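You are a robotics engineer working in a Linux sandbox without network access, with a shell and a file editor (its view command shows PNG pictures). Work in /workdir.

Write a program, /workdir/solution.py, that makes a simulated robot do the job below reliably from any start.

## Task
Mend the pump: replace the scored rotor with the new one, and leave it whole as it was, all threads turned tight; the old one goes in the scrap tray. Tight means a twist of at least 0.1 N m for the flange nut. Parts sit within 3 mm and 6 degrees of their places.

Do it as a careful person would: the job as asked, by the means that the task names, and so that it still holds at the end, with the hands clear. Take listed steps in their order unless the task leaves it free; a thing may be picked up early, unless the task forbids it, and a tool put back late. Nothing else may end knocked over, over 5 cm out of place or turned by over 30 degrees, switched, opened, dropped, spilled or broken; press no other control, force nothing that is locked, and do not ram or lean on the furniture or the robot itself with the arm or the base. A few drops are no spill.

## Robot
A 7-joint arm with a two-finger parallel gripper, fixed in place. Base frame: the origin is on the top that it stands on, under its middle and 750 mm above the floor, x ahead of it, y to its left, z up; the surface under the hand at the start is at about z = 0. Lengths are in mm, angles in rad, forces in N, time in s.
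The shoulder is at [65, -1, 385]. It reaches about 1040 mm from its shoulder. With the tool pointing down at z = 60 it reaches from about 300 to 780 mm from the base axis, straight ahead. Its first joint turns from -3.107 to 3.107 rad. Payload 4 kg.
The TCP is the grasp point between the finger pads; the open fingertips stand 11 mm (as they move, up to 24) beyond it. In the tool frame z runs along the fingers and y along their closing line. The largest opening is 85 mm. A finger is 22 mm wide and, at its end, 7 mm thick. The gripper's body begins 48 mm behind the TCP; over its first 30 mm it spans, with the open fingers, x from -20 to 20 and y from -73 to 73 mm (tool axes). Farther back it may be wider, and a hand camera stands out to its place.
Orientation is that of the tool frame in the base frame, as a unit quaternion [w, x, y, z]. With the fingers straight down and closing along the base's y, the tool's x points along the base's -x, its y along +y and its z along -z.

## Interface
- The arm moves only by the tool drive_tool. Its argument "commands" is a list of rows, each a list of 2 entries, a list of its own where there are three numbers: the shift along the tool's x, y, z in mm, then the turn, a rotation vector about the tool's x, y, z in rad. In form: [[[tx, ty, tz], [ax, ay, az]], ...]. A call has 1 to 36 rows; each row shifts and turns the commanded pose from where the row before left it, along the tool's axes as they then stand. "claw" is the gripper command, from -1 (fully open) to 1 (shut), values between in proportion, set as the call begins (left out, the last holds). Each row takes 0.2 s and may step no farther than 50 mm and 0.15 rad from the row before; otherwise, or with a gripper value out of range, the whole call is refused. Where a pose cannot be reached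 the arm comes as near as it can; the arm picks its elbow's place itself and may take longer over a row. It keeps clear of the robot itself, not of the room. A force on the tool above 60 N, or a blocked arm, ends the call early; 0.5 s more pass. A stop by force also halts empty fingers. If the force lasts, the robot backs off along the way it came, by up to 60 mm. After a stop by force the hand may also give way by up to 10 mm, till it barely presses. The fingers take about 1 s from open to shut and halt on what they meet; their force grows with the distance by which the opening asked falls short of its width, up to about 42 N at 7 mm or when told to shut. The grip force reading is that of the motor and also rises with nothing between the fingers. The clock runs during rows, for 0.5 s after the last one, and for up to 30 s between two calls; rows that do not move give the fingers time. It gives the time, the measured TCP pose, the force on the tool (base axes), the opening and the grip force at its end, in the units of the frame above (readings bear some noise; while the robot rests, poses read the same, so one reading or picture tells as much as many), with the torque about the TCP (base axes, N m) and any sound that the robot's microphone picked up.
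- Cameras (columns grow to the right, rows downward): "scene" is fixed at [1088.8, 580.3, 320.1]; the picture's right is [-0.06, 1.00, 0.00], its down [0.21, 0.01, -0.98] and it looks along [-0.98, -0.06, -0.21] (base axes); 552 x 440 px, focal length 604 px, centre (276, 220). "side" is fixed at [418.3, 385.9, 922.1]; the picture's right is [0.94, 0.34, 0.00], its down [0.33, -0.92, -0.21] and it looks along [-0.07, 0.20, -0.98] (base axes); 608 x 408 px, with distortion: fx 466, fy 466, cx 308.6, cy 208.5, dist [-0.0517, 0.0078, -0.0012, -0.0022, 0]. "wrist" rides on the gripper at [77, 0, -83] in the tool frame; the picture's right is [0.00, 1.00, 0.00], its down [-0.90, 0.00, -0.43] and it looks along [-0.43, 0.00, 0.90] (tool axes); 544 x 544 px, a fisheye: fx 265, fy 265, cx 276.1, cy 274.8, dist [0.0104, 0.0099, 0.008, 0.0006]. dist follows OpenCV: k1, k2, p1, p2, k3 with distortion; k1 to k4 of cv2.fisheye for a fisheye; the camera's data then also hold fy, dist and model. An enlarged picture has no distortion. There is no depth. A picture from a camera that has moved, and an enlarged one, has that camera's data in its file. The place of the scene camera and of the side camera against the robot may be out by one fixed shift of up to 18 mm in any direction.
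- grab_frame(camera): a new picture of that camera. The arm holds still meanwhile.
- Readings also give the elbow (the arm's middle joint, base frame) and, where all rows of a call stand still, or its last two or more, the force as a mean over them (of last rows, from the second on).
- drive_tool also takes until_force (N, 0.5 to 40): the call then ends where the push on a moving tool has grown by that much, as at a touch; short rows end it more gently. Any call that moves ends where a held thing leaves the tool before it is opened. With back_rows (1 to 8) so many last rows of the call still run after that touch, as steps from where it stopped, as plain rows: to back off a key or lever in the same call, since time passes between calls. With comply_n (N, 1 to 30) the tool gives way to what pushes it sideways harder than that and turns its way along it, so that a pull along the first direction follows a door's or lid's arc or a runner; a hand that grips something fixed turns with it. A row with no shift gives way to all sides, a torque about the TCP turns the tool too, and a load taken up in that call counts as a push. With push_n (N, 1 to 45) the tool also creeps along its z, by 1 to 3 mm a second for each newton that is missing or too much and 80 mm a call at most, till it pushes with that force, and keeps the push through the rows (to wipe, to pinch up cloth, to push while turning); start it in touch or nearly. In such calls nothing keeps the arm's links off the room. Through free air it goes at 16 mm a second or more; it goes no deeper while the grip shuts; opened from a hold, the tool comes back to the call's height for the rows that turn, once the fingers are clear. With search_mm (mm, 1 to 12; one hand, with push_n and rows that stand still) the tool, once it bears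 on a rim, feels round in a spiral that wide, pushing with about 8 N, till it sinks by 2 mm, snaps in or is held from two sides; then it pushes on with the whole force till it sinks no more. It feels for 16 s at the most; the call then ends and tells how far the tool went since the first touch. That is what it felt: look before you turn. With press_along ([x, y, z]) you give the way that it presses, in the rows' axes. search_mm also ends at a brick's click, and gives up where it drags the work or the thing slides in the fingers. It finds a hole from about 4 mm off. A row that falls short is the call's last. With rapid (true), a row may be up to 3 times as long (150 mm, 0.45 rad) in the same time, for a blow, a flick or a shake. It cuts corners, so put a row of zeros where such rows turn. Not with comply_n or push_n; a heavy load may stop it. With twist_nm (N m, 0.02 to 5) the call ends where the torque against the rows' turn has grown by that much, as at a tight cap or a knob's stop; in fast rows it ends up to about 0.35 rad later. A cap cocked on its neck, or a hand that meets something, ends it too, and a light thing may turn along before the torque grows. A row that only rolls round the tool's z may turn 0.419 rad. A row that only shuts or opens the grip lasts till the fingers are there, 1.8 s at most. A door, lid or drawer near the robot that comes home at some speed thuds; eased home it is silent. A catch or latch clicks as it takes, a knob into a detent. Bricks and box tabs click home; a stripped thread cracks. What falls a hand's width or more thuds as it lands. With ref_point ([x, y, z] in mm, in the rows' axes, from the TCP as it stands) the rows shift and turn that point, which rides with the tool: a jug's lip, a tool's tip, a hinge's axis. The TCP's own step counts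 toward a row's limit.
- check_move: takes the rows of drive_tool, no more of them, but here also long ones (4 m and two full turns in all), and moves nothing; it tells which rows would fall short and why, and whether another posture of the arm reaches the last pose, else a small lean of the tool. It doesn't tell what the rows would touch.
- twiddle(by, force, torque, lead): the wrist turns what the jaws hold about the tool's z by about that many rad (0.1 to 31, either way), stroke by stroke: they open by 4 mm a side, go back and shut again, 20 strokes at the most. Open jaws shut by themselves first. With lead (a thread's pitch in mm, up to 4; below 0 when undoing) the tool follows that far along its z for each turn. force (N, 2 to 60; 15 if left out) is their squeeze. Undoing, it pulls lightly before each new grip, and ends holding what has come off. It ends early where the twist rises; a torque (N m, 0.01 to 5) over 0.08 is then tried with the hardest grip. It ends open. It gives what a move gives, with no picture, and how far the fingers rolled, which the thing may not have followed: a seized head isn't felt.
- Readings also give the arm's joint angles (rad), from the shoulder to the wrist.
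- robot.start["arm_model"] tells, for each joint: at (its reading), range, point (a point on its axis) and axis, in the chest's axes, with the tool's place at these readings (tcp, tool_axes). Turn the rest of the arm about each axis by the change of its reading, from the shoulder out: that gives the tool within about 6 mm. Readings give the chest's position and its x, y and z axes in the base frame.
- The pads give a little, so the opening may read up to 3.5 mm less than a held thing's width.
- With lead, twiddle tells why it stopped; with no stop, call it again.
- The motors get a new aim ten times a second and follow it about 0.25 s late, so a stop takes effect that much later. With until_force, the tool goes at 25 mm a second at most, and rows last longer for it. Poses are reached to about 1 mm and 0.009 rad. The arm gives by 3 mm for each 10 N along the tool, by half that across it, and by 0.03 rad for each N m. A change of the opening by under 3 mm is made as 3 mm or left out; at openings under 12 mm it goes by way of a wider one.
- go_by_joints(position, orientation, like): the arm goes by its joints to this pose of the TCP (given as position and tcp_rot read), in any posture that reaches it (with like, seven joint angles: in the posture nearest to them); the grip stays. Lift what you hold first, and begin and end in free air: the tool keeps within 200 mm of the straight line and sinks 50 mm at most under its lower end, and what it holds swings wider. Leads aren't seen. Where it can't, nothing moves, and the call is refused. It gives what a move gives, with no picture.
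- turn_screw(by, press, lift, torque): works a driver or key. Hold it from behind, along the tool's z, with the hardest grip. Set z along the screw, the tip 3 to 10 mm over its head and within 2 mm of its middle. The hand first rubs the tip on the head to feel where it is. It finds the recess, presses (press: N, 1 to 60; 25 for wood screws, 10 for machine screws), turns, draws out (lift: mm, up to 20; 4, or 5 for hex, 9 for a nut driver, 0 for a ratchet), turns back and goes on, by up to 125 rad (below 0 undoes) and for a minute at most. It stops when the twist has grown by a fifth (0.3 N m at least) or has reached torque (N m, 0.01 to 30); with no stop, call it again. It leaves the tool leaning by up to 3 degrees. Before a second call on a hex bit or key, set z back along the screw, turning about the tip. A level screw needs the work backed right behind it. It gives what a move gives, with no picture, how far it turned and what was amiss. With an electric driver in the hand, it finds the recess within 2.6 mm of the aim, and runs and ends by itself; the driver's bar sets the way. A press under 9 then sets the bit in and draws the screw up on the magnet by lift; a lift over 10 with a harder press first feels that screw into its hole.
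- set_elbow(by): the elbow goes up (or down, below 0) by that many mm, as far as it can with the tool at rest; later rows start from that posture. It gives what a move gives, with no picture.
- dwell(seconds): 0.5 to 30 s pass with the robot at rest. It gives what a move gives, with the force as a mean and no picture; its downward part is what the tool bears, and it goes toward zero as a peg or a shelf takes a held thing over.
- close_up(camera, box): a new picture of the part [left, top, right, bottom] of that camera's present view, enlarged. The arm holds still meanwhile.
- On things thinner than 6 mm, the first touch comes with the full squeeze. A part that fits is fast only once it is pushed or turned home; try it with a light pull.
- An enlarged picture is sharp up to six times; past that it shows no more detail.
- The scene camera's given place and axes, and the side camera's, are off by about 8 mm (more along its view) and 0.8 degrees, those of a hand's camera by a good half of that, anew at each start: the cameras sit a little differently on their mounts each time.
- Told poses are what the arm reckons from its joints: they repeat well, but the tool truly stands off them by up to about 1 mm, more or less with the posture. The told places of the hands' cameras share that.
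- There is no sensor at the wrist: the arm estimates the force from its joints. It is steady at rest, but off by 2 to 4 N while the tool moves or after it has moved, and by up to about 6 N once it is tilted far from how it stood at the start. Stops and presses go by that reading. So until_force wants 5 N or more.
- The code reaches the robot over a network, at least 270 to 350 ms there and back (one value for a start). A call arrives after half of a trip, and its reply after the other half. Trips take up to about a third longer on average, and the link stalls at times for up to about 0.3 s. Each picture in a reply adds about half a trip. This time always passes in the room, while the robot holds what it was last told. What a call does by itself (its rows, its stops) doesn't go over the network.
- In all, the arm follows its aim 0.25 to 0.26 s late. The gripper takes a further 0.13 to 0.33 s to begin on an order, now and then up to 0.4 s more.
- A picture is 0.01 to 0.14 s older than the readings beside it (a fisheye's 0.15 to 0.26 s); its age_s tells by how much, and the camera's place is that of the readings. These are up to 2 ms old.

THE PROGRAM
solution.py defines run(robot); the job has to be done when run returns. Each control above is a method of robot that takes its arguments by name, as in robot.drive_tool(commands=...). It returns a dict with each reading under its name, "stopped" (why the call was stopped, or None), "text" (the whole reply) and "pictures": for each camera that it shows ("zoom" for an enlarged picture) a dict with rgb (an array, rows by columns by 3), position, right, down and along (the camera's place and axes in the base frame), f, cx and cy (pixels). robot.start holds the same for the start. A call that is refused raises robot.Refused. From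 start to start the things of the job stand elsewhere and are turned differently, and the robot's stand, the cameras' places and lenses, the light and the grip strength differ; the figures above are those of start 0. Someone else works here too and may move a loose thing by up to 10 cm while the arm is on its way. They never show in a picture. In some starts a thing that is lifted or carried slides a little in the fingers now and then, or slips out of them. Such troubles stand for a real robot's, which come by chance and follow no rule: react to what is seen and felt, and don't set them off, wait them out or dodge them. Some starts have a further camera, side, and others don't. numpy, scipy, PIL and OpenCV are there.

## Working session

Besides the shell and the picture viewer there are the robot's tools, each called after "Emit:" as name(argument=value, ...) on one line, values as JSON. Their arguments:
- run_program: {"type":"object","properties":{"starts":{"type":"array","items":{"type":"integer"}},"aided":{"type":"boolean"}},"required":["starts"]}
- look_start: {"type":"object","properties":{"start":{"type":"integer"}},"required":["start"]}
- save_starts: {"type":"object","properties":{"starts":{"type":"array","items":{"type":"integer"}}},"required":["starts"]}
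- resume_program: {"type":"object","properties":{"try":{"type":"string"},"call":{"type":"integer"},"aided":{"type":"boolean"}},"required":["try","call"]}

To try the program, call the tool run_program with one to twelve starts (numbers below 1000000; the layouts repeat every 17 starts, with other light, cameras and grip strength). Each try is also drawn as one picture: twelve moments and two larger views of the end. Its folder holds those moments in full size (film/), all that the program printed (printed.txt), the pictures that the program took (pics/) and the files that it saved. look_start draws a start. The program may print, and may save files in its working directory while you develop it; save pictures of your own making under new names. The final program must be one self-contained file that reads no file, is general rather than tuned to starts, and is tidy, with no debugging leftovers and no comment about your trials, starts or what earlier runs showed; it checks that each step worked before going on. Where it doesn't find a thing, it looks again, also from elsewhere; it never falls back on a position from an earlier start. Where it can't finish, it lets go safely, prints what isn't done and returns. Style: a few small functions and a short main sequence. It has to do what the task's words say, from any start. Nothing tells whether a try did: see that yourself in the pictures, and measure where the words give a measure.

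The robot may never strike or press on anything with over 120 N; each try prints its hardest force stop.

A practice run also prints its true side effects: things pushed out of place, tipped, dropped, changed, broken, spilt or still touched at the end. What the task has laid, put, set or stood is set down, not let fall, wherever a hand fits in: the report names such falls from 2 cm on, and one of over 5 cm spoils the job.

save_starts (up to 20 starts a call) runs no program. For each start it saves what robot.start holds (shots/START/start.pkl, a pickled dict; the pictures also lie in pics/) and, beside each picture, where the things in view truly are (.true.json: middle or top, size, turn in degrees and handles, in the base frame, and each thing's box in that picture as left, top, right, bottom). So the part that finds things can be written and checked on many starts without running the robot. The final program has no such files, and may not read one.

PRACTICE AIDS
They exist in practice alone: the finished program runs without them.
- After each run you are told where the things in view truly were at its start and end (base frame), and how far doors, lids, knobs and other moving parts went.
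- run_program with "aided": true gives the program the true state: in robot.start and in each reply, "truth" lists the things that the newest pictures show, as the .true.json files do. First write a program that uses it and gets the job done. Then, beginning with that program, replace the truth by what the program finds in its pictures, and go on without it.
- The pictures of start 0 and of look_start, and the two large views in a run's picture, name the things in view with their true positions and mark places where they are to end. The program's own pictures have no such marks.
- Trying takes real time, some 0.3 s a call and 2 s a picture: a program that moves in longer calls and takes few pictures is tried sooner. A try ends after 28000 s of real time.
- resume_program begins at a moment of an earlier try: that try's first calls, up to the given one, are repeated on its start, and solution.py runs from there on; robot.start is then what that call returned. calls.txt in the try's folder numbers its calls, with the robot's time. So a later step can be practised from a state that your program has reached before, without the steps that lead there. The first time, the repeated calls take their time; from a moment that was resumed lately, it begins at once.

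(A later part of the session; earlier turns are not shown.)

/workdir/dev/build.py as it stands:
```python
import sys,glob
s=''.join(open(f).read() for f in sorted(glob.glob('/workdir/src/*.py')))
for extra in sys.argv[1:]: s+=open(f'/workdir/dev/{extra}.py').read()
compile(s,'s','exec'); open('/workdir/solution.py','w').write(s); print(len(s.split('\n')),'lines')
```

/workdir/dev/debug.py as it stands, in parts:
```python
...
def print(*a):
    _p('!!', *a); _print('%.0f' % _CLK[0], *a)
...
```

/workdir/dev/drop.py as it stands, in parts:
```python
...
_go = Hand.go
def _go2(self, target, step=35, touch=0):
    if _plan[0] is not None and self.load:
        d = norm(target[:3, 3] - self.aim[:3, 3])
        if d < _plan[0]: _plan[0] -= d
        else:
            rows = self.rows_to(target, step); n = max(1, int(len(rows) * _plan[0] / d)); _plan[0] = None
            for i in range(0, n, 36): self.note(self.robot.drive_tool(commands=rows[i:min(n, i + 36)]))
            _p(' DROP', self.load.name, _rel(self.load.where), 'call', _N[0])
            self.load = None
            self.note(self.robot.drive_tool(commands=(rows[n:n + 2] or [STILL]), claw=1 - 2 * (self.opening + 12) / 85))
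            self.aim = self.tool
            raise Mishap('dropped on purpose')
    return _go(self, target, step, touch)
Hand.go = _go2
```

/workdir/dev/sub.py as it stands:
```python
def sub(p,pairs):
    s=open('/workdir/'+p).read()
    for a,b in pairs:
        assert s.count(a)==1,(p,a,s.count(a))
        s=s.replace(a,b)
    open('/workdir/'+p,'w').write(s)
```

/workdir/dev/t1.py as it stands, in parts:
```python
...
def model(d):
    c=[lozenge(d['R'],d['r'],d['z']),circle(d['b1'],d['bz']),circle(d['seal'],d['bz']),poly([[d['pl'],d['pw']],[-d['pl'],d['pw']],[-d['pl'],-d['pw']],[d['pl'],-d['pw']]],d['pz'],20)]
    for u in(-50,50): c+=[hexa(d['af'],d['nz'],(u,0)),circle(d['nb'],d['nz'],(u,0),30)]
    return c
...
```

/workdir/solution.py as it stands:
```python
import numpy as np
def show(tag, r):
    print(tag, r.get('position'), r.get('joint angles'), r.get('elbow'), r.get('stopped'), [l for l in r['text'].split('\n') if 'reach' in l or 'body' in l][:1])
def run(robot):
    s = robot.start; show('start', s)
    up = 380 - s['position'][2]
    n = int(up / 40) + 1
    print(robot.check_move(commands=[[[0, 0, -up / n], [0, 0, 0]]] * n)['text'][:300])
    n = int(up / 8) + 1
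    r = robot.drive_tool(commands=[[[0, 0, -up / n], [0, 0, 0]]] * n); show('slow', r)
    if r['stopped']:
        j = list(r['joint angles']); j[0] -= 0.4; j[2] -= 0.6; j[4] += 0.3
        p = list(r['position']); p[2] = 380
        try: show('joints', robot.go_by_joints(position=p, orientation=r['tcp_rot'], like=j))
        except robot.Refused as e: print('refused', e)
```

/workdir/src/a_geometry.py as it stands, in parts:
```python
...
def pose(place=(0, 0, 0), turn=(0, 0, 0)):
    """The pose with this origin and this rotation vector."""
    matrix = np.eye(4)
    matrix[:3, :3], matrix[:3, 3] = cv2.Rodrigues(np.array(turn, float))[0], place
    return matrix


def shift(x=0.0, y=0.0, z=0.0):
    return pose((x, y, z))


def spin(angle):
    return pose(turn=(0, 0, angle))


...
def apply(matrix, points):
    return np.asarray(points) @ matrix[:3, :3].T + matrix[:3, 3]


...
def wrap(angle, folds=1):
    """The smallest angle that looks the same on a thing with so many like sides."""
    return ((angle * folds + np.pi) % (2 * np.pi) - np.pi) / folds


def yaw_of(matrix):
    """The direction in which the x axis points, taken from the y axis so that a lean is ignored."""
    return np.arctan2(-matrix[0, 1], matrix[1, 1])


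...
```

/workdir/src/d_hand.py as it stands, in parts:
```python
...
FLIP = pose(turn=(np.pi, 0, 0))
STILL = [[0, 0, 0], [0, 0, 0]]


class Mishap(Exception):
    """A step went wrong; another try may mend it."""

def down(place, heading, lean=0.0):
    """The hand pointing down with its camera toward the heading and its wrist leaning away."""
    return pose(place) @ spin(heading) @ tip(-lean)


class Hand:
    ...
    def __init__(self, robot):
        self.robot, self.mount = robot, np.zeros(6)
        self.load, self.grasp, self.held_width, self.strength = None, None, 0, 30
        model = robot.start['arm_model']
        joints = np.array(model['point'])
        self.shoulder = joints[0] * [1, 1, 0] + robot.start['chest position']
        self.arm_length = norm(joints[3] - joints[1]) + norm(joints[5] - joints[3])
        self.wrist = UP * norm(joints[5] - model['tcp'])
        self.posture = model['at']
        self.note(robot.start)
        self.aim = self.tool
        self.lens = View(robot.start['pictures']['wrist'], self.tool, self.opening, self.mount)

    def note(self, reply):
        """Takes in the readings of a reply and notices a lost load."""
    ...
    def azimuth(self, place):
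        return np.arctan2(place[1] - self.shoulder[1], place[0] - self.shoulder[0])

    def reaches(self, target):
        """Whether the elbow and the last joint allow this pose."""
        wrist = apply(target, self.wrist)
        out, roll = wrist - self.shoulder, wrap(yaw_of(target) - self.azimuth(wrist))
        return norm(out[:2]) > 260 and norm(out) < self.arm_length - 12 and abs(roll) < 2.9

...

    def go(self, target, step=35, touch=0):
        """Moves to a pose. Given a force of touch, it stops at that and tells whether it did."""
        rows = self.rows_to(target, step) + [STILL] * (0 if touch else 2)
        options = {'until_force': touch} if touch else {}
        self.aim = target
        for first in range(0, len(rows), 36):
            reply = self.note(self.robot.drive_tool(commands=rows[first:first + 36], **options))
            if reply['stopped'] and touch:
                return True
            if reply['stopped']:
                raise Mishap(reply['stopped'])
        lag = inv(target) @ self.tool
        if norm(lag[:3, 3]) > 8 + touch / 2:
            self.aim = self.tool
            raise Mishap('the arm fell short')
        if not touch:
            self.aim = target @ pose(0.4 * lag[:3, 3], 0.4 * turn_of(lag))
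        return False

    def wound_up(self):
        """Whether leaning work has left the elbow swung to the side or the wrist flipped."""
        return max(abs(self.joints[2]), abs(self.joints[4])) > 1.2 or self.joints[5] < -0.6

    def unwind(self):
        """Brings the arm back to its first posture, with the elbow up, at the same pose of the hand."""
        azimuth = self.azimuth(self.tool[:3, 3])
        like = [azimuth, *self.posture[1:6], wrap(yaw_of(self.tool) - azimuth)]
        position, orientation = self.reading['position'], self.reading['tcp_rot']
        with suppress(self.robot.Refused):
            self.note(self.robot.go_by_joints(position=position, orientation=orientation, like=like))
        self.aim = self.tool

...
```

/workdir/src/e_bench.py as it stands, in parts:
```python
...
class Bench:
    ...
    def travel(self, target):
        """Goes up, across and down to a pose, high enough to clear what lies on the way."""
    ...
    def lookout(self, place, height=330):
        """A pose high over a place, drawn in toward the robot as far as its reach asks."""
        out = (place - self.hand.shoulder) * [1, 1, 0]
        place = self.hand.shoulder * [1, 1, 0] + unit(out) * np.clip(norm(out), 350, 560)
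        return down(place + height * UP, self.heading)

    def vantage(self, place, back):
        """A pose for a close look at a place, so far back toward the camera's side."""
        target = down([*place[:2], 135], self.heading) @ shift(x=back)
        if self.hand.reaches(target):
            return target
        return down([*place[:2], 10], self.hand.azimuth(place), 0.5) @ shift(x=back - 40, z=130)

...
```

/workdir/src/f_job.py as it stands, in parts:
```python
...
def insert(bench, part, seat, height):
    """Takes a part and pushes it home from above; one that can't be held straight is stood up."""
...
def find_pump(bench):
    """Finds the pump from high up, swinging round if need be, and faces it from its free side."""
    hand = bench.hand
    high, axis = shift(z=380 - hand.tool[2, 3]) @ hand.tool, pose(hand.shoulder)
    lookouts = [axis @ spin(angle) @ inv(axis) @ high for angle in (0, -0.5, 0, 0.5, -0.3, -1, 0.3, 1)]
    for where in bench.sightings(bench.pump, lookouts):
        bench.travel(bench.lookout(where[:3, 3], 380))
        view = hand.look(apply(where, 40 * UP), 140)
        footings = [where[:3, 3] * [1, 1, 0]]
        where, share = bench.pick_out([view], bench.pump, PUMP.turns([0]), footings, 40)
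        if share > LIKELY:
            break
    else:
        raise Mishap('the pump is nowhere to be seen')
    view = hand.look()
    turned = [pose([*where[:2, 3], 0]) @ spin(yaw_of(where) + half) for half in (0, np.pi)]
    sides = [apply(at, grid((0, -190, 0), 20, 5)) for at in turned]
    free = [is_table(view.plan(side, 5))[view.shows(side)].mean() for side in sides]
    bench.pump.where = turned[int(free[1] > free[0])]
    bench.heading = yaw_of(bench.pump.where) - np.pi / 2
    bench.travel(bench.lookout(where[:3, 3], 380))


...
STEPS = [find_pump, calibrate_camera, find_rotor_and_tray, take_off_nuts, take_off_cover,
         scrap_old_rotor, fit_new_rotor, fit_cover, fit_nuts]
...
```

```bash
cd /workdir; cp -r src dev/src_bak_049; cat > /tmp/ed7.py <<'EOF'
import sys; sys.path.insert(0,'/workdir/dev')
from sub import sub
sub('src/d_hand.py',[
('''STILL = [[0, 0, 0], [0, 0, 0]]
''','''STILL = [[0, 0, 0], [0, 0, 0]]

# The post on the robot's stand is in the arm's way beyond this azimuth; this posture leans away from it.
LEFTMOST, POSTURE = 1.4, np.array([-0.4, 0.5, -0.7, 1.5, 0.3, 1.1, -0.2])
'''),
("        self.posture = model['at']\n",""),
("def go(self, target, step=35, touch=0):","def go(self, target, step=35, touch=0, dodges=3):"),
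('''            if reply['stopped'] and touch:
''','''            if "robot's body" in reply['text'] and dodges and not self.wound_up():
                self.unwind()
                return self.go(target, step, touch, dodges - 1)
            if reply['stopped'] and touch:
'''),
('''"""Brings the arm back to its first posture, with the elbow up, at the same pose of the hand."""''','''"""Brings the elbow up and clear of the robot's stand, at the same pose of the hand."""'''),
("like = [azimuth, *self.posture[1:6], wrap(yaw_of(self.tool) - azimuth)]","like = (POSTURE + [azimuth, 0, 0, 0, 0, 0, wrap(yaw_of(self.tool) - azimuth)]).tolist()"),
])
sub('src/f_job.py',[
('''    lookouts = [axis @ spin(angle) @ inv(axis) @ high for angle in (0, -0.5, 0, 0.5, -0.3, -1, 0.3, 1)]
''','''    swings = np.minimum([0, -0.5, 0, 0.5, -0.3, -1, 0.3, 1], LEFTMOST - hand.azimuth(high[:3, 3]))
    lookouts = [axis @ spin(swing) @ inv(axis) @ high for swing in swings]
'''),
])
sub('dev/drop.py',[("def _go2(self, target, step=35, touch=0):","def _go2(self, target, step=35, touch=0, dodges=3):"),("return _go(self, target, step, touch)","return _go(self, target, step, touch, dodges)")])
EOF
python3 /tmp/ed7.py
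cat > dev/post.py <<'EOF'


def _post(bench):
    hand = bench.hand
    T = {t['name']: t for t in hand.robot.start['truth']}
    hand.note(hand.robot.start)
    high, axis = shift(z=380 - hand.tool[2, 3]) @ hand.tool, pose(hand.shoulder)
    bench.travel(axis @ spin(min(0, LEFTMOST - hand.azimuth(high[:3, 3]))) @ inv(axis) @ high)
    P = pose([*T['pump cover']['middle'][:2], 0]) @ spin(np.pi / 4); bench.pump.where = P; bench.heading = -np.pi / 4
    bench.travel(bench.lookout(P[:3, 3], 380))
    R = np.array([*T['new rotor']['middle'][:2], 0.0])
    for name, t in [('lookout', bench.lookout(apply(P, p))) for p in [(-100, 0, 0), (-250, -60, 0), (-60, -280, 0), (-100, 0, 0)]] + [
            (f'{k} {n}', x) for k, r in enumerate((R, R + [-50, -50, 0], R + [-85, -45, 0])) for n, x in
            (('look', bench.lookout(r)), ('v60', bench.vantage(r, 60)), ('v0', bench.vantage(r, 0)), ('g-', down(r + 95 * UP, bench.heading - 0.4)), ('g+', down(r + 95 * UP, bench.heading + 0.5)), ('pump', bench.vantage(P[:3, 3], 0)))]:
        if not hand.reaches(t): _p(name, 'not in reach'); continue
        try: bench.travel(t); _p(name, hand.joints)
        except Mishap as m: print(name, 'MISHAP', m, hand.joints)
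    _print('unwinds', sum('UNWIND' in t for t in _TXT))
STEPS[:] = [_post]
EOF
python3 dev/build.py debug post; python3 -c "print([4000+i for i in range(140) if (4000+i)%17==8],[4000+i for i in range(70) if (4000+i)%17==5], 3010%17, 3011%17)"
```

```text
1296 lines
[4003, 4020, 4037, 4054, 4071, 4088, 4105, 4122, 4139] [4000, 4017, 4034, 4051, 4068] 1 2
```

Emit:
run_program(starts=[3010,3011,4003,4020,4037,4054,4071,4088,4105,4122,4000,4017], aided=true)

```text
start 3010: the program ran to its end; ended at 7 s after 4 calls; force stops 0; side effects: none; picture: runs/052_start3010/film.png
truly, at the start (base frame, mm): new rotor middle [500.0, 443.0, 33.0], turned 1.0 degrees; pump cover middle [325.0, 537.0, 49.0], turned 45.0 degrees; flange nut middle [290.0, 502.0, 51.0], turned 45.0 degrees; flange nut middle [361.0, 573.0, 51.0], turned 45.0 degrees; scored rotor middle [325.0, 537.0, 46.0], turned 45.0 degrees; pump scrap top [452.0, 693.0, 4.0], turned 45.0 degrees; leaflet middle [135.0, 592.0, 133.0], turned 43.0 degrees; red flat connector middle [-3.0, 258.0, 8.0], turned -45.0 degrees; blue flat connector middle [32.0, 223.0, 8.0], turned -45.0 degrees; yellow flat connector middle [67.0, 188.0, 8.0], turned -45.0 degrees; hook-up chart middle [-363.0, 321.0, 158.0], turned 45.0 degrees
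truly, at the end (base frame, mm): new rotor middle [500.0, 443.0, 33.0], turned 1.0 degrees; pump cover middle [325.0, 537.0, 49.0], turned 45.0 degrees; flange nut middle [290.0, 502.0, 51.0], turned 45.0 degrees; flange nut middle [361.0, 573.0, 51.0], turned 45.0 degrees; scored rotor middle [325.0, 537.0, 46.0], turned 45.0 degrees; pump scrap top [452.0, 693.0, 4.0], turned 45.0 degrees; leaflet middle [135.0, 592.0, 133.0], turned 43.0 degrees; red flat connector middle [-3.0, 258.0, 8.0], turned -45.0 degrees; blue flat connector middle [32.0, 223.0, 8.0], turned -45.0 degrees
7 Traceback (most recent call last):
  File "solution.py", line 1271, in run
    try: _run(_Robot(robot))
         ~~~~^^^^^^^^^^^^^^^
  File "solution.py", line 1199, in run
    to_do[0](bench)
    ~~~~~~~~^^^^^^^
  File "solution.py", line 1285, in _post
    P = pose([*T['pump cover']['middle'][:2], 0]) @ spin(np.pi / 4); bench.pump.where = P; bench.heading = -np.pi / 4
               ~~~~~~~~~~~~~~~^^^^^^^^^^
KeyError: 'middle'

cpu 0

start 3011: the program ran to its end; ended at 8 s after 4 calls; force stops 0; side effects: none; picture: runs/052_start3011/film.png
truly, at the start (base frame, mm): new rotor middle [272.0, 414.0, 33.0], turned -110.0 degrees; pump cover middle [325.0, 537.0, 49.0], turned 45.0 degrees; flange nut middle [290.0, 502.0, 51.0], turned 45.0 degrees; flange nut middle [361.0, 573.0, 51.0], turned 45.0 degrees; scored rotor middle [325.0, 537.0, 46.0], turned 45.0 degrees; pump scrap top [452.0, 693.0, 4.0], turned 45.0 degrees; red flat connector middle [-3.0, 258.0, 8.0], turned -45.0 degrees; blue flat connector middle [32.0, 223.0, 8.0], turned -45.0 degrees; hook-up chart middle [-363.0, 321.0, 158.0], turned 45.0 degrees; yellow flat connector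 middle [67.0, 188.0, 8.0], turned -45.0 degrees; leaflet middle [137.0, 753.0, 133.0], turned 48.0 degrees
truly, at the end (base frame, mm): new rotor middle [272.0, 414.0, 33.0], turned -110.0 degrees; pump cover middle [325.0, 537.0, 49.0], turned 45.0 degrees; flange nut middle [290.0, 502.0, 51.0], turned 45.0 degrees; flange nut middle [361.0, 573.0, 51.0], turned 45.0 degrees; scored rotor middle [325.0, 537.0, 46.0], turned 45.0 degrees; pump scrap top [452.0, 693.0, 4.0], turned 45.0 degrees; leaflet middle [137.0, 753.0, 133.0], turned 48.0 degrees; red flat connector middle [-3.0, 258.0, 8.0], turned -45.0 degrees
8 Traceback (most recent call last):
  File "solution.py", line 1271, in run
    try: _run(_Robot(robot))
         ~~~~^^^^^^^^^^^^^^^
  File "solution.py", line 1199, in run
    to_do[0](bench)
    ~~~~~~~~^^^^^^^
  File "solution.py", line 1285, in _post
    P = pose([*T['pump cover']['middle'][:2], 0]) @ spin(np.pi / 4); bench.pump.where = P; bench.heading = -np.pi / 4
               ~~~~~~~~~~~~~~~^^^^^^^^^^
KeyError: 'middle'

cpu 0

start 4003: the program ran to its end; ended at 5 s after 2 calls; force stops 0; side effects: none; picture: runs/052_start4003/film.png
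truly, at the start (base frame, mm): new rotor middle [-4.0, 427.0, 33.0], turned -153.0 degrees; pump cover middle [219.0, 502.0, 49.0], turned 45.0 degrees; flange nut middle [184.0, 467.0, 51.0], turned 45.0 degrees; flange nut middle [254.0, 537.0, 51.0], turned 45.0 degrees; scored rotor middle [219.0, 502.0, 46.0], turned 45.0 degrees; pump scrap top [346.0, 658.0, 4.0], turned 45.0 degrees; red flat connector middle [-109.0, 223.0, 8.0], turned -45.0 degrees; blue flat connector middle [-74.0, 188.0, 8.0], turned -45.0 degrees; hook-up chart middle [-469.0, 285.0, 158.0], turned 45.0 degrees; leaflet middle [113.0, 773.0, 133.0], turned 58.0 degrees
truly, at the end (base frame, mm): new rotor middle [-4.0, 427.0, 33.0], turned -153.0 degrees; pump cover middle [219.0, 502.0, 49.0], turned 45.0 degrees; flange nut middle [184.0, 467.0, 51.0], turned 45.0 degrees; flange nut middle [254.0, 537.0, 51.0], turned 45.0 degrees; scored rotor middle [219.0, 502.0, 46.0], turned 45.0 degrees; pump scrap top [346.0, 658.0, 4.0], turned 45.0 degrees; leaflet middle [113.0, 773.0, 133.0], turned 58.0 degrees
4 Traceback (most recent call last):
  File "solution.py", line 1271, in run
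    try: _run(_Robot(robot))
         ~~~~^^^^^^^^^^^^^^^
  File "solution.py", line 1199, in run
    to_do[0](bench)
    ~~~~~~~~^^^^^^^
  File "solution.py", line 1285, in _post
    P = pose([*T['pump cover']['middle'][:2], 0]) @ spin(np.pi / 4); bench.pump.where = P; bench.heading = -np.pi / 4
               ~~~~~~~~~~~~~~~^^^^^^^^^^
KeyError: 'middle'

cpu 0

start 4020: the program ran to its end; ended at 1 s after 1 calls; force stops 0; side effects: none; picture: runs/052_start4020/film.png
truly, at the start (base frame, mm): new rotor middle [-4.0, 427.0, 33.0], turned -153.0 degrees; pump cover middle [219.0, 502.0, 49.0], turned 45.0 degrees; flange nut middle [184.0, 467.0, 51.0], turned 45.0 degrees; flange nut middle [254.0, 537.0, 51.0], turned 45.0 degrees; scored rotor middle [219.0, 502.0, 46.0], turned 45.0 degrees; pump scrap top [346.0, 658.0, 4.0], turned 45.0 degrees; scrap tray middle [346.0, 658.0, 16.0], turned 45.0 degrees
truly, at the end (base frame, mm): new rotor middle [-4.0, 427.0, 33.0], turned -153.0 degrees; pump cover middle [219.0, 502.0, 49.0], turned 45.0 degrees; flange nut middle [184.0, 467.0, 51.0], turned 45.0 degrees; flange nut middle [254.0, 537.0, 51.0], turned 45.0 degrees; scored rotor middle [219.0, 502.0, 46.0], turned 45.0 degrees; pump scrap top [346.0, 658.0, 4.0], turned 45.0 degrees
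1 Traceback (most recent call last):
  File "solution.py", line 1271, in run
    try: _run(_Robot(robot))
         ~~~~^^^^^^^^^^^^^^^
  File "solution.py", line 1199, in run
    to_do[0](bench)
    ~~~~~~~~^^^^^^^
  File "solution.py", line 1285, in _post
    P = pose([*T['pump cover']['middle'][:2], 0]) @ spin(np.pi / 4); bench.pump.where = P; bench.heading = -np.pi / 4
               ~~~~~~~~~~~~~~~^^^^^^^^^^
KeyError: 'middle'

cpu 0

start 4037: the program ran to its end; ended at 2 s after 1 calls; force stops 0; side effects: none; picture: runs/052_start4037/film.png
truly, at the start (base frame, mm): new rotor middle [-4.0, 427.0, 33.0], turned -153.0 degrees; pump cover middle [219.0, 502.0, 49.0], turned 45.0 degrees; flange nut middle [184.0, 467.0, 51.0], turned 45.0 degrees; flange nut middle [254.0, 537.0, 51.0], turned 45.0 degrees; scored rotor middle [219.0, 502.0, 46.0], turned 45.0 degrees; pump scrap top [346.0, 658.0, 4.0], turned 45.0 degrees
truly, at the end (base frame, mm): new rotor middle [-4.0, 427.0, 33.0], turned -153.0 degrees; pump cover middle [219.0, 502.0, 49.0], turned 45.0 degrees; flange nut middle [184.0, 467.0, 51.0], turned 45.0 degrees; flange nut middle [254.0, 537.0, 51.0], turned 45.0 degrees; scored rotor middle [219.0, 502.0, 46.0], turned 45.0 degrees; pump scrap top [346.0, 658.0, 4.0], turned 45.0 degrees
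1 Traceback (most recent call last):
  File "solution.py", line 1271, in run
    try: _run(_Robot(robot))
         ~~~~^^^^^^^^^^^^^^^
  File "solution.py", line 1199, in run
    to_do[0](bench)
    ~~~~~~~~^^^^^^^
  File "solution.py", line 1285, in _post
    P = pose([*T['pump cover']['middle'][:2], 0]) @ spin(np.pi / 4); bench.pump.where = P; bench.heading = -np.pi / 4
               ~~~~~~~~~~~~~~~^^^^^^^^^^
KeyError: 'middle'

cpu 0

start 4054: the program ran to its end; ended at 3 s after 2 calls; force stops 0; side effects: none; picture: runs/052_start4054/film.png
truly, at the start (base frame, mm): new rotor middle [-4.0, 427.0, 33.0], turned -153.0 degrees; pump cover middle [219.0, 502.0, 49.0], turned 45.0 degrees; flange nut middle [184.0, 467.0, 51.0], turned 45.0 degrees; flange nut middle [254.0, 537.0, 51.0], turned 45.0 degrees; scored rotor middle [219.0, 502.0, 46.0], turned 45.0 degrees; pump scrap top [346.0, 658.0, 4.0], turned 45.0 degrees; red flat connector middle [-109.0, 223.0, 8.0], turned -45.0 degrees; blue flat connector middle [-74.0, 188.0, 8.0], turned -45.0 degrees; leaflet middle [113.0, 773.0, 133.0], turned 58.0 degrees; yellow flat connector middle [-39.0, 152.0, 8.0], turned -45.0 degrees
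truly, at the end (base frame, mm): new rotor middle [-4.0, 427.0, 33.0], turned -153.0 degrees; pump cover middle [219.0, 502.0, 49.0], turned 45.0 degrees; flange nut middle [184.0, 467.0, 51.0], turned 45.0 degrees; flange nut middle [254.0, 537.0, 51.0], turned 45.0 degrees; scored rotor middle [219.0, 502.0, 46.0], turned 45.0 degrees; pump scrap top [346.0, 658.0, 4.0], turned 45.0 degrees; leaflet middle [113.0, 773.0, 133.0], turned 58.0 degrees
3 Traceback (most recent call last):
  File "solution.py", line 1271, in run
    try: _run(_Robot(robot))
         ~~~~^^^^^^^^^^^^^^^
  File "solution.py", line 1199, in run
    to_do[0](bench)
    ~~~~~~~~^^^^^^^
  File "solution.py", line 1285, in _post
    P = pose([*T['pump cover']['middle'][:2], 0]) @ spin(np.pi / 4); bench.pump.where = P; bench.heading = -np.pi / 4
               ~~~~~~~~~~~~~~~^^^^^^^^^^
KeyError: 'middle'

cpu 0

start 4071: the program ran to its end; ended at 5 s after 2 calls; force stops 0; side effects: none; picture: runs/052_start4071/film.png
truly, at the start (base frame, mm): new rotor middle [-4.0, 427.0, 33.0], turned -153.0 degrees; pump cover middle [219.0, 502.0, 49.0], turned 45.0 degrees; flange nut middle [184.0, 467.0, 51.0], turned 45.0 degrees; flange nut middle [254.0, 537.0, 51.0], turned 45.0 degrees; scored rotor middle [219.0, 502.0, 46.0], turned 45.0 degrees; pump scrap top [346.0, 658.0, 4.0], turned 45.0 degrees; red flat connector middle [-109.0, 223.0, 8.0], turned -45.0 degrees; blue flat connector middle [-74.0, 188.0, 8.0], turned -45.0 degrees; yellow flat connector middle [-39.0, 152.0, 8.0], turned -45.0 degrees; leaflet middle [113.0, 773.0, 133.0], turned 58.0 degrees
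truly, at the end (base frame, mm): new rotor middle [-4.0, 427.0, 33.0], turned -153.0 degrees; pump cover middle [219.0, 502.0, 49.0], turned 45.0 degrees; flange nut middle [184.0, 467.0, 51.0], turned 45.0 degrees; flange nut middle [254.0, 537.0, 51.0], turned 45.0 degrees; scored rotor middle [219.0, 502.0, 46.0], turned 45.0 degrees; pump scrap top [346.0, 658.0, 4.0], turned 45.0 degrees; leaflet middle [113.0, 773.0, 133.0], turned 58.0 degrees
4 Traceback (most recent call last):
  File "solution.py", line 1271, in run
    try: _run(_Robot(robot))
         ~~~~^^^^^^^^^^^^^^^
  File "solution.py", line 1199, in run
    to_do[0](bench)
    ~~~~~~~~^^^^^^^
  File "solution.py", line 1285, in _post
    P = pose([*T['pump cover']['middle'][:2], 0]) @ spin(np.pi / 4); bench.pump.where = P; bench.heading = -np.pi / 4
               ~~~~~~~~~~~~~~~^^^^^^^^^^
KeyError: 'middle'

cpu 0

start 4088: the program ran to its end; ended at 1 s after 1 calls; force stops 0; side effects: none; picture: runs/052_start4088/film.png
truly, at the start (base frame, mm): new rotor middle [-4.0, 427.0, 33.0], turned -153.0 degrees; pump cover middle [219.0, 502.0, 49.0], turned 45.0 degrees; flange nut middle [184.0, 467.0, 51.0], turned 45.0 degrees; flange nut middle [254.0, 537.0, 51.0], turned 45.0 degrees; scored rotor middle [219.0, 502.0, 46.0], turned 45.0 degrees; pump scrap top [346.0, 658.0, 4.0], turned 45.0 degrees
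truly, at the end (base frame, mm): new rotor middle [-4.0, 427.0, 33.0], turned -153.0 degrees; pump cover middle [219.0, 502.0, 49.0], turned 45.0 degrees; flange nut middle [184.0, 467.0, 51.0], turned 45.0 degrees; flange nut middle [254.0, 537.0, 51.0], turned 45.0 degrees; scored rotor middle [219.0, 502.0, 46.0], turned 45.0 degrees; pump scrap top [346.0, 658.0, 4.0], turned 45.0 degrees
1 Traceback (most recent call last):
  File "solution.py", line 1271, in run
    try: _run(_Robot(robot))
         ~~~~^^^^^^^^^^^^^^^
  File "solution.py", line 1199, in run
    to_do[0](bench)
    ~~~~~~~~^^^^^^^
  File "solution.py", line 1285, in _post
    P = pose([*T['pump cover']['middle'][:2], 0]) @ spin(np.pi / 4); bench.pump.where = P; bench.heading = -np.pi / 4
               ~~~~~~~~~~~~~~~^^^^^^^^^^
KeyError: 'middle'

cpu 0

start 4105: the program ran to its end; ended at 3 s after 2 calls; force stops 0; side effects: none; picture: runs/052_start4105/film.png
truly, at the start (base frame, mm): new rotor middle [-4.0, 427.0, 33.0], turned -153.0 degrees; pump cover middle [219.0, 502.0, 49.0], turned 45.0 degrees; flange nut middle [184.0, 467.0, 51.0], turned 45.0 degrees; flange nut middle [255.0, 537.0, 51.0], turned 45.0 degrees; scored rotor middle [219.0, 502.0, 46.0], turned 45.0 degrees; pump scrap top [346.0, 658.0, 4.0], turned 45.0 degrees; leaflet middle [113.0, 773.0, 133.0], turned 58.0 degrees; scrap tray middle [346.0, 658.0, 16.0], turned 45.0 degrees; red flat connector middle [-109.0, 223.0, 8.0], turned -45.0 degrees; blue flat connector middle [-74.0, 188.0, 8.0], turned -45.0 degrees
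truly, at the end (base frame, mm): new rotor middle [-4.0, 427.0, 33.0], turned -153.0 degrees; pump cover middle [219.0, 502.0, 49.0], turned 45.0 degrees; flange nut middle [184.0, 467.0, 51.0], turned 45.0 degrees; flange nut middle [255.0, 537.0, 51.0], turned 45.0 degrees; scored rotor middle [219.0, 502.0, 46.0], turned 45.0 degrees; pump scrap top [346.0, 658.0, 4.0], turned 45.0 degrees; leaflet middle [113.0, 773.0, 133.0], turned 58.0 degrees
3 Traceback (most recent call last):
  File "solution.py", line 1271, in run
    try: _run(_Robot(robot))
         ~~~~^^^^^^^^^^^^^^^
  File "solution.py", line 1199, in run
    to_do[0](bench)
    ~~~~~~~~^^^^^^^
  File "solution.py", line 1285, in _post
    P = pose([*T['pump cover']['middle'][:2], 0]) @ spin(np.pi / 4); bench.pump.where = P; bench.heading = -np.pi / 4
               ~~~~~~~~~~~~~~~^^^^^^^^^^
KeyError: 'middle'

cpu 0

start 4122: the program ran to its end; ended at 2 s after 1 calls; force stops 0; side effects: none; picture: runs/052_start4122/film.png
truly, at the start (base frame, mm): new rotor middle [-4.0, 427.0, 33.0], turned -153.0 degrees; pump cover middle [219.0, 502.0, 49.0], turned 45.0 degrees; flange nut middle [184.0, 467.0, 51.0], turned 45.0 degrees; flange nut middle [255.0, 537.0, 51.0], turned 45.0 degrees; scored rotor middle [219.0, 502.0, 46.0], turned 45.0 degrees; pump scrap top [346.0, 658.0, 4.0], turned 45.0 degrees
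truly, at the end (base frame, mm): new rotor middle [-4.0, 427.0, 33.0], turned -153.0 degrees; pump cover middle [219.0, 502.0, 49.0], turned 45.0 degrees; flange nut middle [184.0, 467.0, 51.0], turned 45.0 degrees; flange nut middle [255.0, 537.0, 51.0], turned 45.0 degrees; scored rotor middle [219.0, 502.0, 46.0], turned 45.0 degrees; pump scrap top [346.0, 658.0, 4.0], turned 45.0 degrees
2 Traceback (most recent call last):
  File "solution.py", line 1271, in run
    try: _run(_Robot(robot))
         ~~~~^^^^^^^^^^^^^^^
  File "solution.py", line 1199, in run
    to_do[0](bench)
    ~~~~~~~~^^^^^^^
  File "solution.py", line 1285, in _post
    P = pose([*T['pump cover']['middle'][:2], 0]) @ spin(np.pi / 4); bench.pump.where = P; bench.heading = -np.pi / 4
               ~~~~~~~~~~~~~~~^^^^^^^^^^
KeyError: 'middle'

cpu 0

start 4000: the program ran to its end; ended at 2 s after 1 calls; force stops 0; side effects: none; picture: runs/052_start4000/film.png
truly, at the start (base frame, mm): new rotor middle [110.0, 388.0, 33.0], turned -45.0 degrees; pump cover middle [325.0, 537.0, 49.0], turned 45.0 degrees; flange nut middle [290.0, 502.0, 51.0], turned 45.0 degrees; flange nut middle [361.0, 573.0, 51.0], turned 45.0 degrees; scored rotor middle [325.0, 537.0, 46.0], turned 45.0 degrees; pump scrap top [452.0, 693.0, 4.0], turned 45.0 degrees
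truly, at the end (base frame, mm): new rotor middle [110.0, 388.0, 33.0], turned -45.0 degrees; pump cover middle [325.0, 537.0, 49.0], turned 45.0 degrees; flange nut middle [290.0, 502.0, 51.0], turned 45.0 degrees; flange nut middle [361.0, 573.0, 51.0], turned 45.0 degrees; scored rotor middle [325.0, 537.0, 46.0], turned 45.0 degrees; pump scrap top [452.0, 693.0, 4.0], turned 45.0 degrees
2 Traceback (most recent call last):
  File "solution.py", line 1271, in run
    try: _run(_Robot(robot))
         ~~~~^^^^^^^^^^^^^^^
  File "solution.py", line 1199, in run
    to_do[0](bench)
    ~~~~~~~~^^^^^^^
  File "solution.py", line 1285, in _post
    P = pose([*T['pump cover']['middle'][:2], 0]) @ spin(np.pi / 4); bench.pump.where = P; bench.heading = -np.pi / 4
               ~~~~~~~~~~~~~~~^^^^^^^^^^
KeyError: 'middle'

cpu 0

start 4017: the program ran to its end; ended at 2 s after 1 calls; force stops 0; side effects: none; picture: runs/052_start4017/film.png
truly, at the start (base frame, mm): new rotor middle [110.0, 388.0, 33.0], turned -45.0 degrees; pump cover middle [325.0, 537.0, 49.0], turned 45.0 degrees; flange nut middle [290.0, 502.0, 51.0], turned 45.0 degrees; flange nut middle [361.0, 573.0, 51.0], turned 45.0 degrees; scored rotor middle [325.0, 537.0, 46.0], turned 45.0 degrees; pump scrap top [453.0, 693.0, 4.0], turned 45.0 degrees; leaflet middle [123.0, 673.0, 133.0], turned 35.0 degrees; red flat connector middle [-3.0, 258.0, 8.0], turned -45.0 degrees; blue flat connector middle [32.0, 223.0, 8.0], turned -45.0 degrees
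truly, at the end (base frame, mm): new rotor middle [110.0, 388.0, 33.0], turned -45.0 degrees; pump cover middle [325.0, 537.0, 49.0], turned 45.0 degrees; flange nut middle [290.0, 502.0, 51.0], turned 45.0 degrees; flange nut middle [361.0, 573.0, 51.0], turned 45.0 degrees; scored rotor middle [325.0, 537.0, 46.0], turned 45.0 degrees; pump scrap top [453.0, 693.0, 4.0], turned 45.0 degrees; leaflet middle [123.0, 673.0, 133.0], turned 35.0 degrees
2 Traceback (most recent call last):
  File "solution.py", line 1271, in run
    try: _run(_Robot(robot))
         ~~~~^^^^^^^^^^^^^^^
  File "solution.py", line 1199, in run
    to_do[0](bench)
    ~~~~~~~~^^^^^^^
  File "solution.py", line 1285, in _post
    P = pose([*T['pump cover']['middle'][:2], 0]) @ spin(np.pi / 4); bench.pump.where = P; bench.heading = -np.pi / 4
               ~~~~~~~~~~~~~~~^^^^^^^^^^
KeyError: 'middle'

cpu 0
```

```bash
cd /workdir; head -c 500 shots/3010/pics/000_scene.true.json; echo; head -4 runs/052_start3010/trace.txt | cut -c1-200; cat runs/052_start3011/joints.txt
```

```text
{"time_s": 0.0, "things": [{"name": "new rotor", "centre": [500.0, 443.0, 33.0], "size": [39.0, 43.0, 66.0], "yaw": 1.0, "tilt": 0, "foot_top_z": [0.0, 66.0], "box": [244, 319, 277, 371]}, {"name": "pump cover", "centre": [325.0, 537.0, 49.0], "size": [126.0, 80.0, 25.0], "yaw": 45.0, "tilt": 0, "foot_top_z": [36.0, 61.0], "box": [278, 277, 346, 304]}, {"name": "flange nut", "centre": [290.0, 502.0, 51.0], "size": [17.0, 17.0, 11.0], "yaw": 45.0, "tilt": 0, "foot_top_z": [45.0, 56.0], "box": [28
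1    call 1 [21.4 459.6 303.8 y-179.9 t0.2] F [0.0, 1.3, 1.3] w 85.1 0.0 stopped in row 2: the arm was blocked (arm near the robot's body); the commanded pose is now the measured one []
3  UNWIND [1.26, 0.531, -0.604, 1.597, 0.326, 1.115, 1.203] call 2
7 !! Traceback (most recent call last):
  File "solution.py", line 1271, in run
(0, 1.69, 0.51, -0.15, 1.63, 0.09, 1.01, 1.28, -43.0, 458.0, 275.0)
(0, 1.69, 0.51, -0.15, 1.63, 0.09, 1.01, 1.28, -43.0, 458.0, 275.0)
(1, 1.61, 0.5, -0.27, 1.59, 0.15, 1.07, 1.22, -44.0, 458.0, 297.0)
(2, 1.4, 0.56, -0.61, 1.58, 0.35, 1.11, 1.04, -43.0, 459.0, 297.0)
(3, 1.38, 0.48, -0.65, 1.42, 0.3, 1.34, 1.1, -43.0, 457.0, 380.0)
(4, 1.05, 0.46, -0.54, 1.42, 0.24, 1.33, 1.15, 140.0, 463.0, 380.0)
```

```bash
cd /workdir; sed -i "s/\['middle'\]/['centre']/g" dev/post.py; python3 dev/build.py debug post
```

```text
1296 lines
```

Emit:
run_program(starts=[3010,3011,4003,4020,4037,4054,4071,4088,4105,4122], aided=true)

```text
start 3010: the program ran to its end; ended at 86 s after 40 calls; force stops 0; side effects: none; picture: runs/053_start3010/film.png
truly, at the start (base frame, mm): new rotor middle [500.0, 443.0, 33.0], turned 1.0 degrees; pump cover middle [325.0, 537.0, 49.0], turned 45.0 degrees; flange nut middle [290.0, 502.0, 51.0], turned 45.0 degrees; flange nut middle [361.0, 573.0, 51.0], turned 45.0 degrees; scored rotor middle [325.0, 537.0, 46.0], turned 45.0 degrees; pump scrap top [452.0, 693.0, 4.0], turned 45.0 degrees; leaflet middle [135.0, 592.0, 133.0], turned 43.0 degrees; red flat connector middle [-3.0, 258.0, 8.0], turned -45.0 degrees; blue flat connector middle [32.0, 223.0, 8.0], turned -45.0 degrees; yellow flat connector middle [67.0, 188.0, 8.0], turned -45.0 degrees; hook-up chart middle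 [-363.0, 321.0, 158.0], turned 45.0 degrees
truly, at the end (base frame, mm): new rotor middle [500.0, 443.0, 33.0], turned 1.0 degrees; pump cover middle [325.0, 537.0, 49.0], turned 45.0 degrees; flange nut middle [290.0, 502.0, 51.0], turned 45.0 degrees; flange nut middle [361.0, 573.0, 51.0], turned 45.0 degrees; scored rotor middle [325.0, 537.0, 46.0], turned 45.0 degrees; pump scrap top [452.0, 693.0, 4.0], turned 45.0 degrees; leaflet middle [135.0, 592.0, 133.0], turned 43.0 degrees; scrap tray middle [452.0, 693.0, 16.0], turned 45.0 degrees
unwinds 1
84 The pump is mended.
cpu 0

start 3011: the program ran to its end; ended at 86 s after 40 calls; force stops 0; side effects: none; picture: runs/053_start3011/film.png
truly, at the start (base frame, mm): new rotor middle [272.0, 414.0, 33.0], turned -110.0 degrees; pump cover middle [325.0, 537.0, 49.0], turned 45.0 degrees; flange nut middle [290.0, 502.0, 51.0], turned 45.0 degrees; flange nut middle [361.0, 573.0, 51.0], turned 45.0 degrees; scored rotor middle [325.0, 537.0, 46.0], turned 45.0 degrees; pump scrap top [452.0, 693.0, 4.0], turned 45.0 degrees; red flat connector middle [-3.0, 258.0, 8.0], turned -45.0 degrees; blue flat connector middle [32.0, 223.0, 8.0], turned -45.0 degrees; hook-up chart middle [-363.0, 321.0, 158.0], turned 45.0 degrees; yellow flat connector middle [67.0, 188.0, 8.0], turned -45.0 degrees; leaflet middle [137.0, 753.0, 133.0], turned 48.0 degrees
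truly, at the end (base frame, mm): new rotor middle [272.0, 414.0, 33.0], turned -110.0 degrees; pump cover middle [325.0, 537.0, 49.0], turned 45.0 degrees; flange nut middle [290.0, 502.0, 51.0], turned 45.0 degrees; flange nut middle [361.0, 573.0, 51.0], turned 45.0 degrees; scored rotor middle [325.0, 537.0, 46.0], turned 45.0 degrees; pump scrap top [452.0, 693.0, 4.0], turned 45.0 degrees; scrap tray middle [452.0, 693.0, 16.0], turned 45.0 degrees; leaflet middle [137.0, 753.0, 133.0], turned 48.0 degrees
unwinds 1
84 The pump is mended.
cpu 0

start 4003: the program ran to its end; ended at 79 s after 35 calls; force stops 0; side effects: none; picture: runs/053_start4003/film.png
truly, at the start (base frame, mm): new rotor middle [-4.0, 427.0, 33.0], turned -153.0 degrees; pump cover middle [219.0, 502.0, 49.0], turned 45.0 degrees; flange nut middle [184.0, 467.0, 51.0], turned 45.0 degrees; flange nut middle [254.0, 537.0, 51.0], turned 45.0 degrees; scored rotor middle [219.0, 502.0, 46.0], turned 45.0 degrees; pump scrap top [346.0, 658.0, 4.0], turned 45.0 degrees; red flat connector middle [-109.0, 223.0, 8.0], turned -45.0 degrees; blue flat connector middle [-74.0, 188.0, 8.0], turned -45.0 degrees; hook-up chart middle [-469.0, 285.0, 158.0], turned 45.0 degrees; leaflet middle [113.0, 773.0, 133.0], turned 58.0 degrees
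truly, at the end (base frame, mm): new rotor middle [-4.0, 427.0, 33.0], turned -153.0 degrees; pump cover middle [219.0, 502.0, 49.0], turned 45.0 degrees; flange nut middle [184.0, 467.0, 51.0], turned 45.0 degrees; flange nut middle [254.0, 537.0, 51.0], turned 45.0 degrees; scored rotor middle [219.0, 502.0, 46.0], turned 45.0 degrees; pump scrap top [346.0, 658.0, 4.0], turned 45.0 degrees; scrap tray middle [346.0, 658.0, 16.0], turned 45.0 degrees; leaflet middle [113.0, 773.0, 133.0], turned 58.0 degrees
unwinds 0
77 The pump is mended.
cpu 0

start 4020: the program ran to its end; ended at 78 s after 34 calls; force stops 0; side effects: none; picture: runs/053_start4020/film.png
truly, at the start (base frame, mm): new rotor middle [-4.0, 427.0, 33.0], turned -153.0 degrees; pump cover middle [219.0, 502.0, 49.0], turned 45.0 degrees; flange nut middle [184.0, 467.0, 51.0], turned 45.0 degrees; flange nut middle [254.0, 537.0, 51.0], turned 45.0 degrees; scored rotor middle [219.0, 502.0, 46.0], turned 45.0 degrees; pump scrap top [346.0, 658.0, 4.0], turned 45.0 degrees; scrap tray middle [346.0, 658.0, 16.0], turned 45.0 degrees
truly, at the end (base frame, mm): new rotor middle [-4.0, 427.0, 33.0], turned -153.0 degrees; pump cover middle [219.0, 502.0, 49.0], turned 45.0 degrees; flange nut middle [184.0, 467.0, 51.0], turned 45.0 degrees; flange nut middle [254.0, 537.0, 51.0], turned 45.0 degrees; scored rotor middle [219.0, 502.0, 46.0], turned 45.0 degrees; pump scrap top [346.0, 658.0, 4.0], turned 45.0 degrees; scrap tray middle [346.0, 658.0, 16.0], turned 45.0 degrees; leaflet middle [113.0, 773.0, 133.0], turned 58.0 degrees
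unwinds 0
76 The pump is mended.
cpu 0

start 4037: the program ran to its end; ended at 78 s after 34 calls; force stops 0; side effects: none; picture: runs/053_start4037/film.png
truly, at the start (base frame, mm): new rotor middle [-4.0, 427.0, 33.0], turned -153.0 degrees; pump cover middle [219.0, 502.0, 49.0], turned 45.0 degrees; flange nut middle [184.0, 467.0, 51.0], turned 45.0 degrees; flange nut middle [254.0, 537.0, 51.0], turned 45.0 degrees; scored rotor middle [219.0, 502.0, 46.0], turned 45.0 degrees; pump scrap top [346.0, 658.0, 4.0], turned 45.0 degrees
truly, at the end (base frame, mm): new rotor middle [-4.0, 427.0, 33.0], turned -153.0 degrees; pump cover middle [219.0, 502.0, 49.0], turned 45.0 degrees; flange nut middle [184.0, 467.0, 51.0], turned 45.0 degrees; flange nut middle [254.0, 537.0, 51.0], turned 45.0 degrees; scored rotor middle [219.0, 502.0, 46.0], turned 45.0 degrees; pump scrap top [346.0, 658.0, 4.0], turned 45.0 degrees; scrap tray middle [346.0, 658.0, 16.0], turned 45.0 degrees; leaflet middle [113.0, 773.0, 133.0], turned 58.0 degrees
unwinds 0
76 The pump is mended.
cpu 0

start 4054: the program ran to its end; ended at 76 s after 35 calls; force stops 0; side effects: none; picture: runs/053_start4054/film.png
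truly, at the start (base frame, mm): new rotor middle [-4.0, 427.0, 33.0], turned -153.0 degrees; pump cover middle [219.0, 502.0, 49.0], turned 45.0 degrees; flange nut middle [184.0, 467.0, 51.0], turned 45.0 degrees; flange nut middle [254.0, 537.0, 51.0], turned 45.0 degrees; scored rotor middle [219.0, 502.0, 46.0], turned 45.0 degrees; pump scrap top [346.0, 658.0, 4.0], turned 45.0 degrees; red flat connector middle [-109.0, 223.0, 8.0], turned -45.0 degrees; blue flat connector middle [-74.0, 188.0, 8.0], turned -45.0 degrees; leaflet middle [113.0, 773.0, 133.0], turned 58.0 degrees; yellow flat connector middle [-39.0, 152.0, 8.0], turned -45.0 degrees
truly, at the end (base frame, mm): new rotor middle [-4.0, 427.0, 33.0], turned -153.0 degrees; pump cover middle [219.0, 502.0, 49.0], turned 45.0 degrees; flange nut middle [184.0, 467.0, 51.0], turned 45.0 degrees; flange nut middle [254.0, 537.0, 51.0], turned 45.0 degrees; scored rotor middle [219.0, 502.0, 46.0], turned 45.0 degrees; pump scrap top [346.0, 658.0, 4.0], turned 45.0 degrees; scrap tray middle [346.0, 658.0, 16.0], turned 45.0 degrees; leaflet middle [113.0, 773.0, 133.0], turned 58.0 degrees
unwinds 0
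74 The pump is mended.
cpu 0

start 4071: the program ran to its end; ended at 80 s after 35 calls; force stops 0; side effects: none; picture: runs/053_start4071/film.png
truly, at the start (base frame, mm): new rotor middle [-4.0, 427.0, 33.0], turned -153.0 degrees; pump cover middle [219.0, 502.0, 49.0], turned 45.0 degrees; flange nut middle [184.0, 467.0, 51.0], turned 45.0 degrees; flange nut middle [254.0, 537.0, 51.0], turned 45.0 degrees; scored rotor middle [219.0, 502.0, 46.0], turned 45.0 degrees; pump scrap top [346.0, 658.0, 4.0], turned 45.0 degrees; red flat connector middle [-109.0, 223.0, 8.0], turned -45.0 degrees; blue flat connector middle [-74.0, 188.0, 8.0], turned -45.0 degrees; yellow flat connector middle [-39.0, 152.0, 8.0], turned -45.0 degrees; leaflet middle [113.0, 773.0, 133.0], turned 58.0 degrees
truly, at the end (base frame, mm): new rotor middle [-4.0, 427.0, 33.0], turned -153.0 degrees; pump cover middle [219.0, 502.0, 49.0], turned 45.0 degrees; flange nut middle [184.0, 467.0, 51.0], turned 45.0 degrees; flange nut middle [254.0, 537.0, 51.0], turned 45.0 degrees; scored rotor middle [219.0, 502.0, 46.0], turned 45.0 degrees; pump scrap top [346.0, 658.0, 4.0], turned 45.0 degrees; scrap tray middle [346.0, 658.0, 16.0], turned 45.0 degrees; leaflet middle [113.0, 773.0, 133.0], turned 58.0 degrees
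unwinds 0
78 The pump is mended.
cpu 0

start 4088: the program ran to its end; ended at 75 s after 34 calls; force stops 0; side effects: none; picture: runs/053_start4088/film.png
truly, at the start (base frame, mm): new rotor middle [-4.0, 427.0, 33.0], turned -153.0 degrees; pump cover middle [219.0, 502.0, 49.0], turned 45.0 degrees; flange nut middle [184.0, 467.0, 51.0], turned 45.0 degrees; flange nut middle [254.0, 537.0, 51.0], turned 45.0 degrees; scored rotor middle [219.0, 502.0, 46.0], turned 45.0 degrees; pump scrap top [346.0, 658.0, 4.0], turned 45.0 degrees
truly, at the end (base frame, mm): new rotor middle [-4.0, 427.0, 33.0], turned -153.0 degrees; pump cover middle [219.0, 502.0, 49.0], turned 45.0 degrees; flange nut middle [184.0, 467.0, 51.0], turned 45.0 degrees; flange nut middle [254.0, 537.0, 51.0], turned 45.0 degrees; scored rotor middle [219.0, 502.0, 46.0], turned 45.0 degrees; pump scrap top [346.0, 658.0, 4.0], turned 45.0 degrees; scrap tray middle [346.0, 658.0, 16.0], turned 45.0 degrees; leaflet middle [113.0, 773.0, 133.0], turned 58.0 degrees
unwinds 0
74 The pump is mended.
cpu 0

start 4105: the program ran to its end; ended at 79 s after 35 calls; force stops 0; side effects: none; picture: runs/053_start4105/film.png
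truly, at the start (base frame, mm): new rotor middle [-4.0, 427.0, 33.0], turned -153.0 degrees; pump cover middle [219.0, 502.0, 49.0], turned 45.0 degrees; flange nut middle [184.0, 467.0, 51.0], turned 45.0 degrees; flange nut middle [255.0, 537.0, 51.0], turned 45.0 degrees; scored rotor middle [219.0, 502.0, 46.0], turned 45.0 degrees; pump scrap top [346.0, 658.0, 4.0], turned 45.0 degrees; leaflet middle [113.0, 773.0, 133.0], turned 58.0 degrees; scrap tray middle [346.0, 658.0, 16.0], turned 45.0 degrees; red flat connector middle [-109.0, 223.0, 8.0], turned -45.0 degrees; blue flat connector middle [-74.0, 188.0, 8.0], turned -45.0 degrees
truly, at the end (base frame, mm): new rotor middle [-4.0, 427.0, 33.0], turned -153.0 degrees; pump cover middle [219.0, 502.0, 49.0], turned 45.0 degrees; flange nut middle [184.0, 467.0, 51.0], turned 45.0 degrees; flange nut middle [255.0, 537.0, 51.0], turned 45.0 degrees; scored rotor middle [219.0, 502.0, 46.0], turned 45.0 degrees; pump scrap top [346.0, 658.0, 4.0], turned 45.0 degrees; scrap tray middle [346.0, 658.0, 16.0], turned 45.0 degrees; leaflet middle [113.0, 773.0, 133.0], turned 58.0 degrees
unwinds 0
77 The pump is mended.
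cpu 0

start 4122: the program ran to its end; ended at 76 s after 34 calls; force stops 0; side effects: none; picture: runs/053_start4122/film.png
truly, at the start (base frame, mm): new rotor middle [-4.0, 427.0, 33.0], turned -153.0 degrees; pump cover middle [219.0, 502.0, 49.0], turned 45.0 degrees; flange nut middle [184.0, 467.0, 51.0], turned 45.0 degrees; flange nut middle [255.0, 537.0, 51.0], turned 45.0 degrees; scored rotor middle [219.0, 502.0, 46.0], turned 45.0 degrees; pump scrap top [346.0, 658.0, 4.0], turned 45.0 degrees
truly, at the end (base frame, mm): new rotor middle [-4.0, 427.0, 33.0], turned -153.0 degrees; pump cover middle [219.0, 502.0, 49.0], turned 45.0 degrees; flange nut middle [184.0, 467.0, 51.0], turned 45.0 degrees; flange nut middle [255.0, 537.0, 51.0], turned 45.0 degrees; scored rotor middle [219.0, 502.0, 46.0], turned 45.0 degrees; pump scrap top [346.0, 658.0, 4.0], turned 45.0 degrees; scrap tray middle [346.0, 658.0, 16.0], turned 45.0 degrees; leaflet middle [113.0, 773.0, 133.0], turned 58.0 degrees
unwinds 0
74 The pump is mended.
cpu 0
```

```bash
cd /workdir; cut -c1-150 runs/053_start4003/trace.txt
```

```text
14 lookout [1.606, 0.387, 0.333, 1.644, -0.134, 1.133, -2.025]
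16 lookout [1.735, 0.187, 0.3, 1.918, -0.061, 1.045, -2.197]
19 lookout [1.084, 0.333, 0.525, 1.749, -0.185, 1.108, -1.285]
22 lookout [1.653, 0.393, 0.405, 1.648, -0.168, 1.136, -1.993]
25 0 look [1.625, 0.368, -0.126, 1.66, 0.049, 1.115, -2.55]
28 0 v60 [1.576, 0.627, -0.063, 2.058, 0.082, 0.461, -2.489]
30 0 v0 [1.682, 0.684, -0.051, 1.901, 0.058, 0.56, -2.557]
30 0 g- not in reach
34 0 g+ [1.607, 0.782, -0.161, 1.908, 0.251, 0.471, -2.229]
38 0 pump [1.203, 0.831, -0.099, 1.545, 0.105, 0.775, -2.131]
43 1 look [1.587, 0.309, -0.354, 1.772, 0.117, 1.086, -2.766]
47 1 v60 [1.693, 0.583, -0.112, 2.192, 0.164, 0.375, -2.724]
49 1 v0 [1.801, 0.639, -0.082, 2.025, 0.103, 0.483, -2.744]
49 1 g- not in reach
52 1 g+ [1.742, 0.744, -0.168, 2.042, 0.312, 0.377, -2.445]
57 1 pump [1.18, 0.831, -0.141, 1.546, 0.155, 0.775, -2.173]
62 2 look [1.606, 0.358, -0.456, 1.719, 0.176, 1.105, -2.901]
67 2 v60 [1.744, 0.602, -0.175, 2.15, 0.255, 0.408, -2.908]
68 2 v0 [1.841, 0.663, -0.143, 1.972, 0.18, 0.518, -2.896]
68 2 g- not in reach
72 2 g+ [1.82, 0.759, -0.171, 1.986, 0.297, 0.419, -2.499]
77 2 pump [1.169, 0.834, -0.152, 1.545, 0.157, 0.777, -2.173]
77 !! The pump is mended.
```

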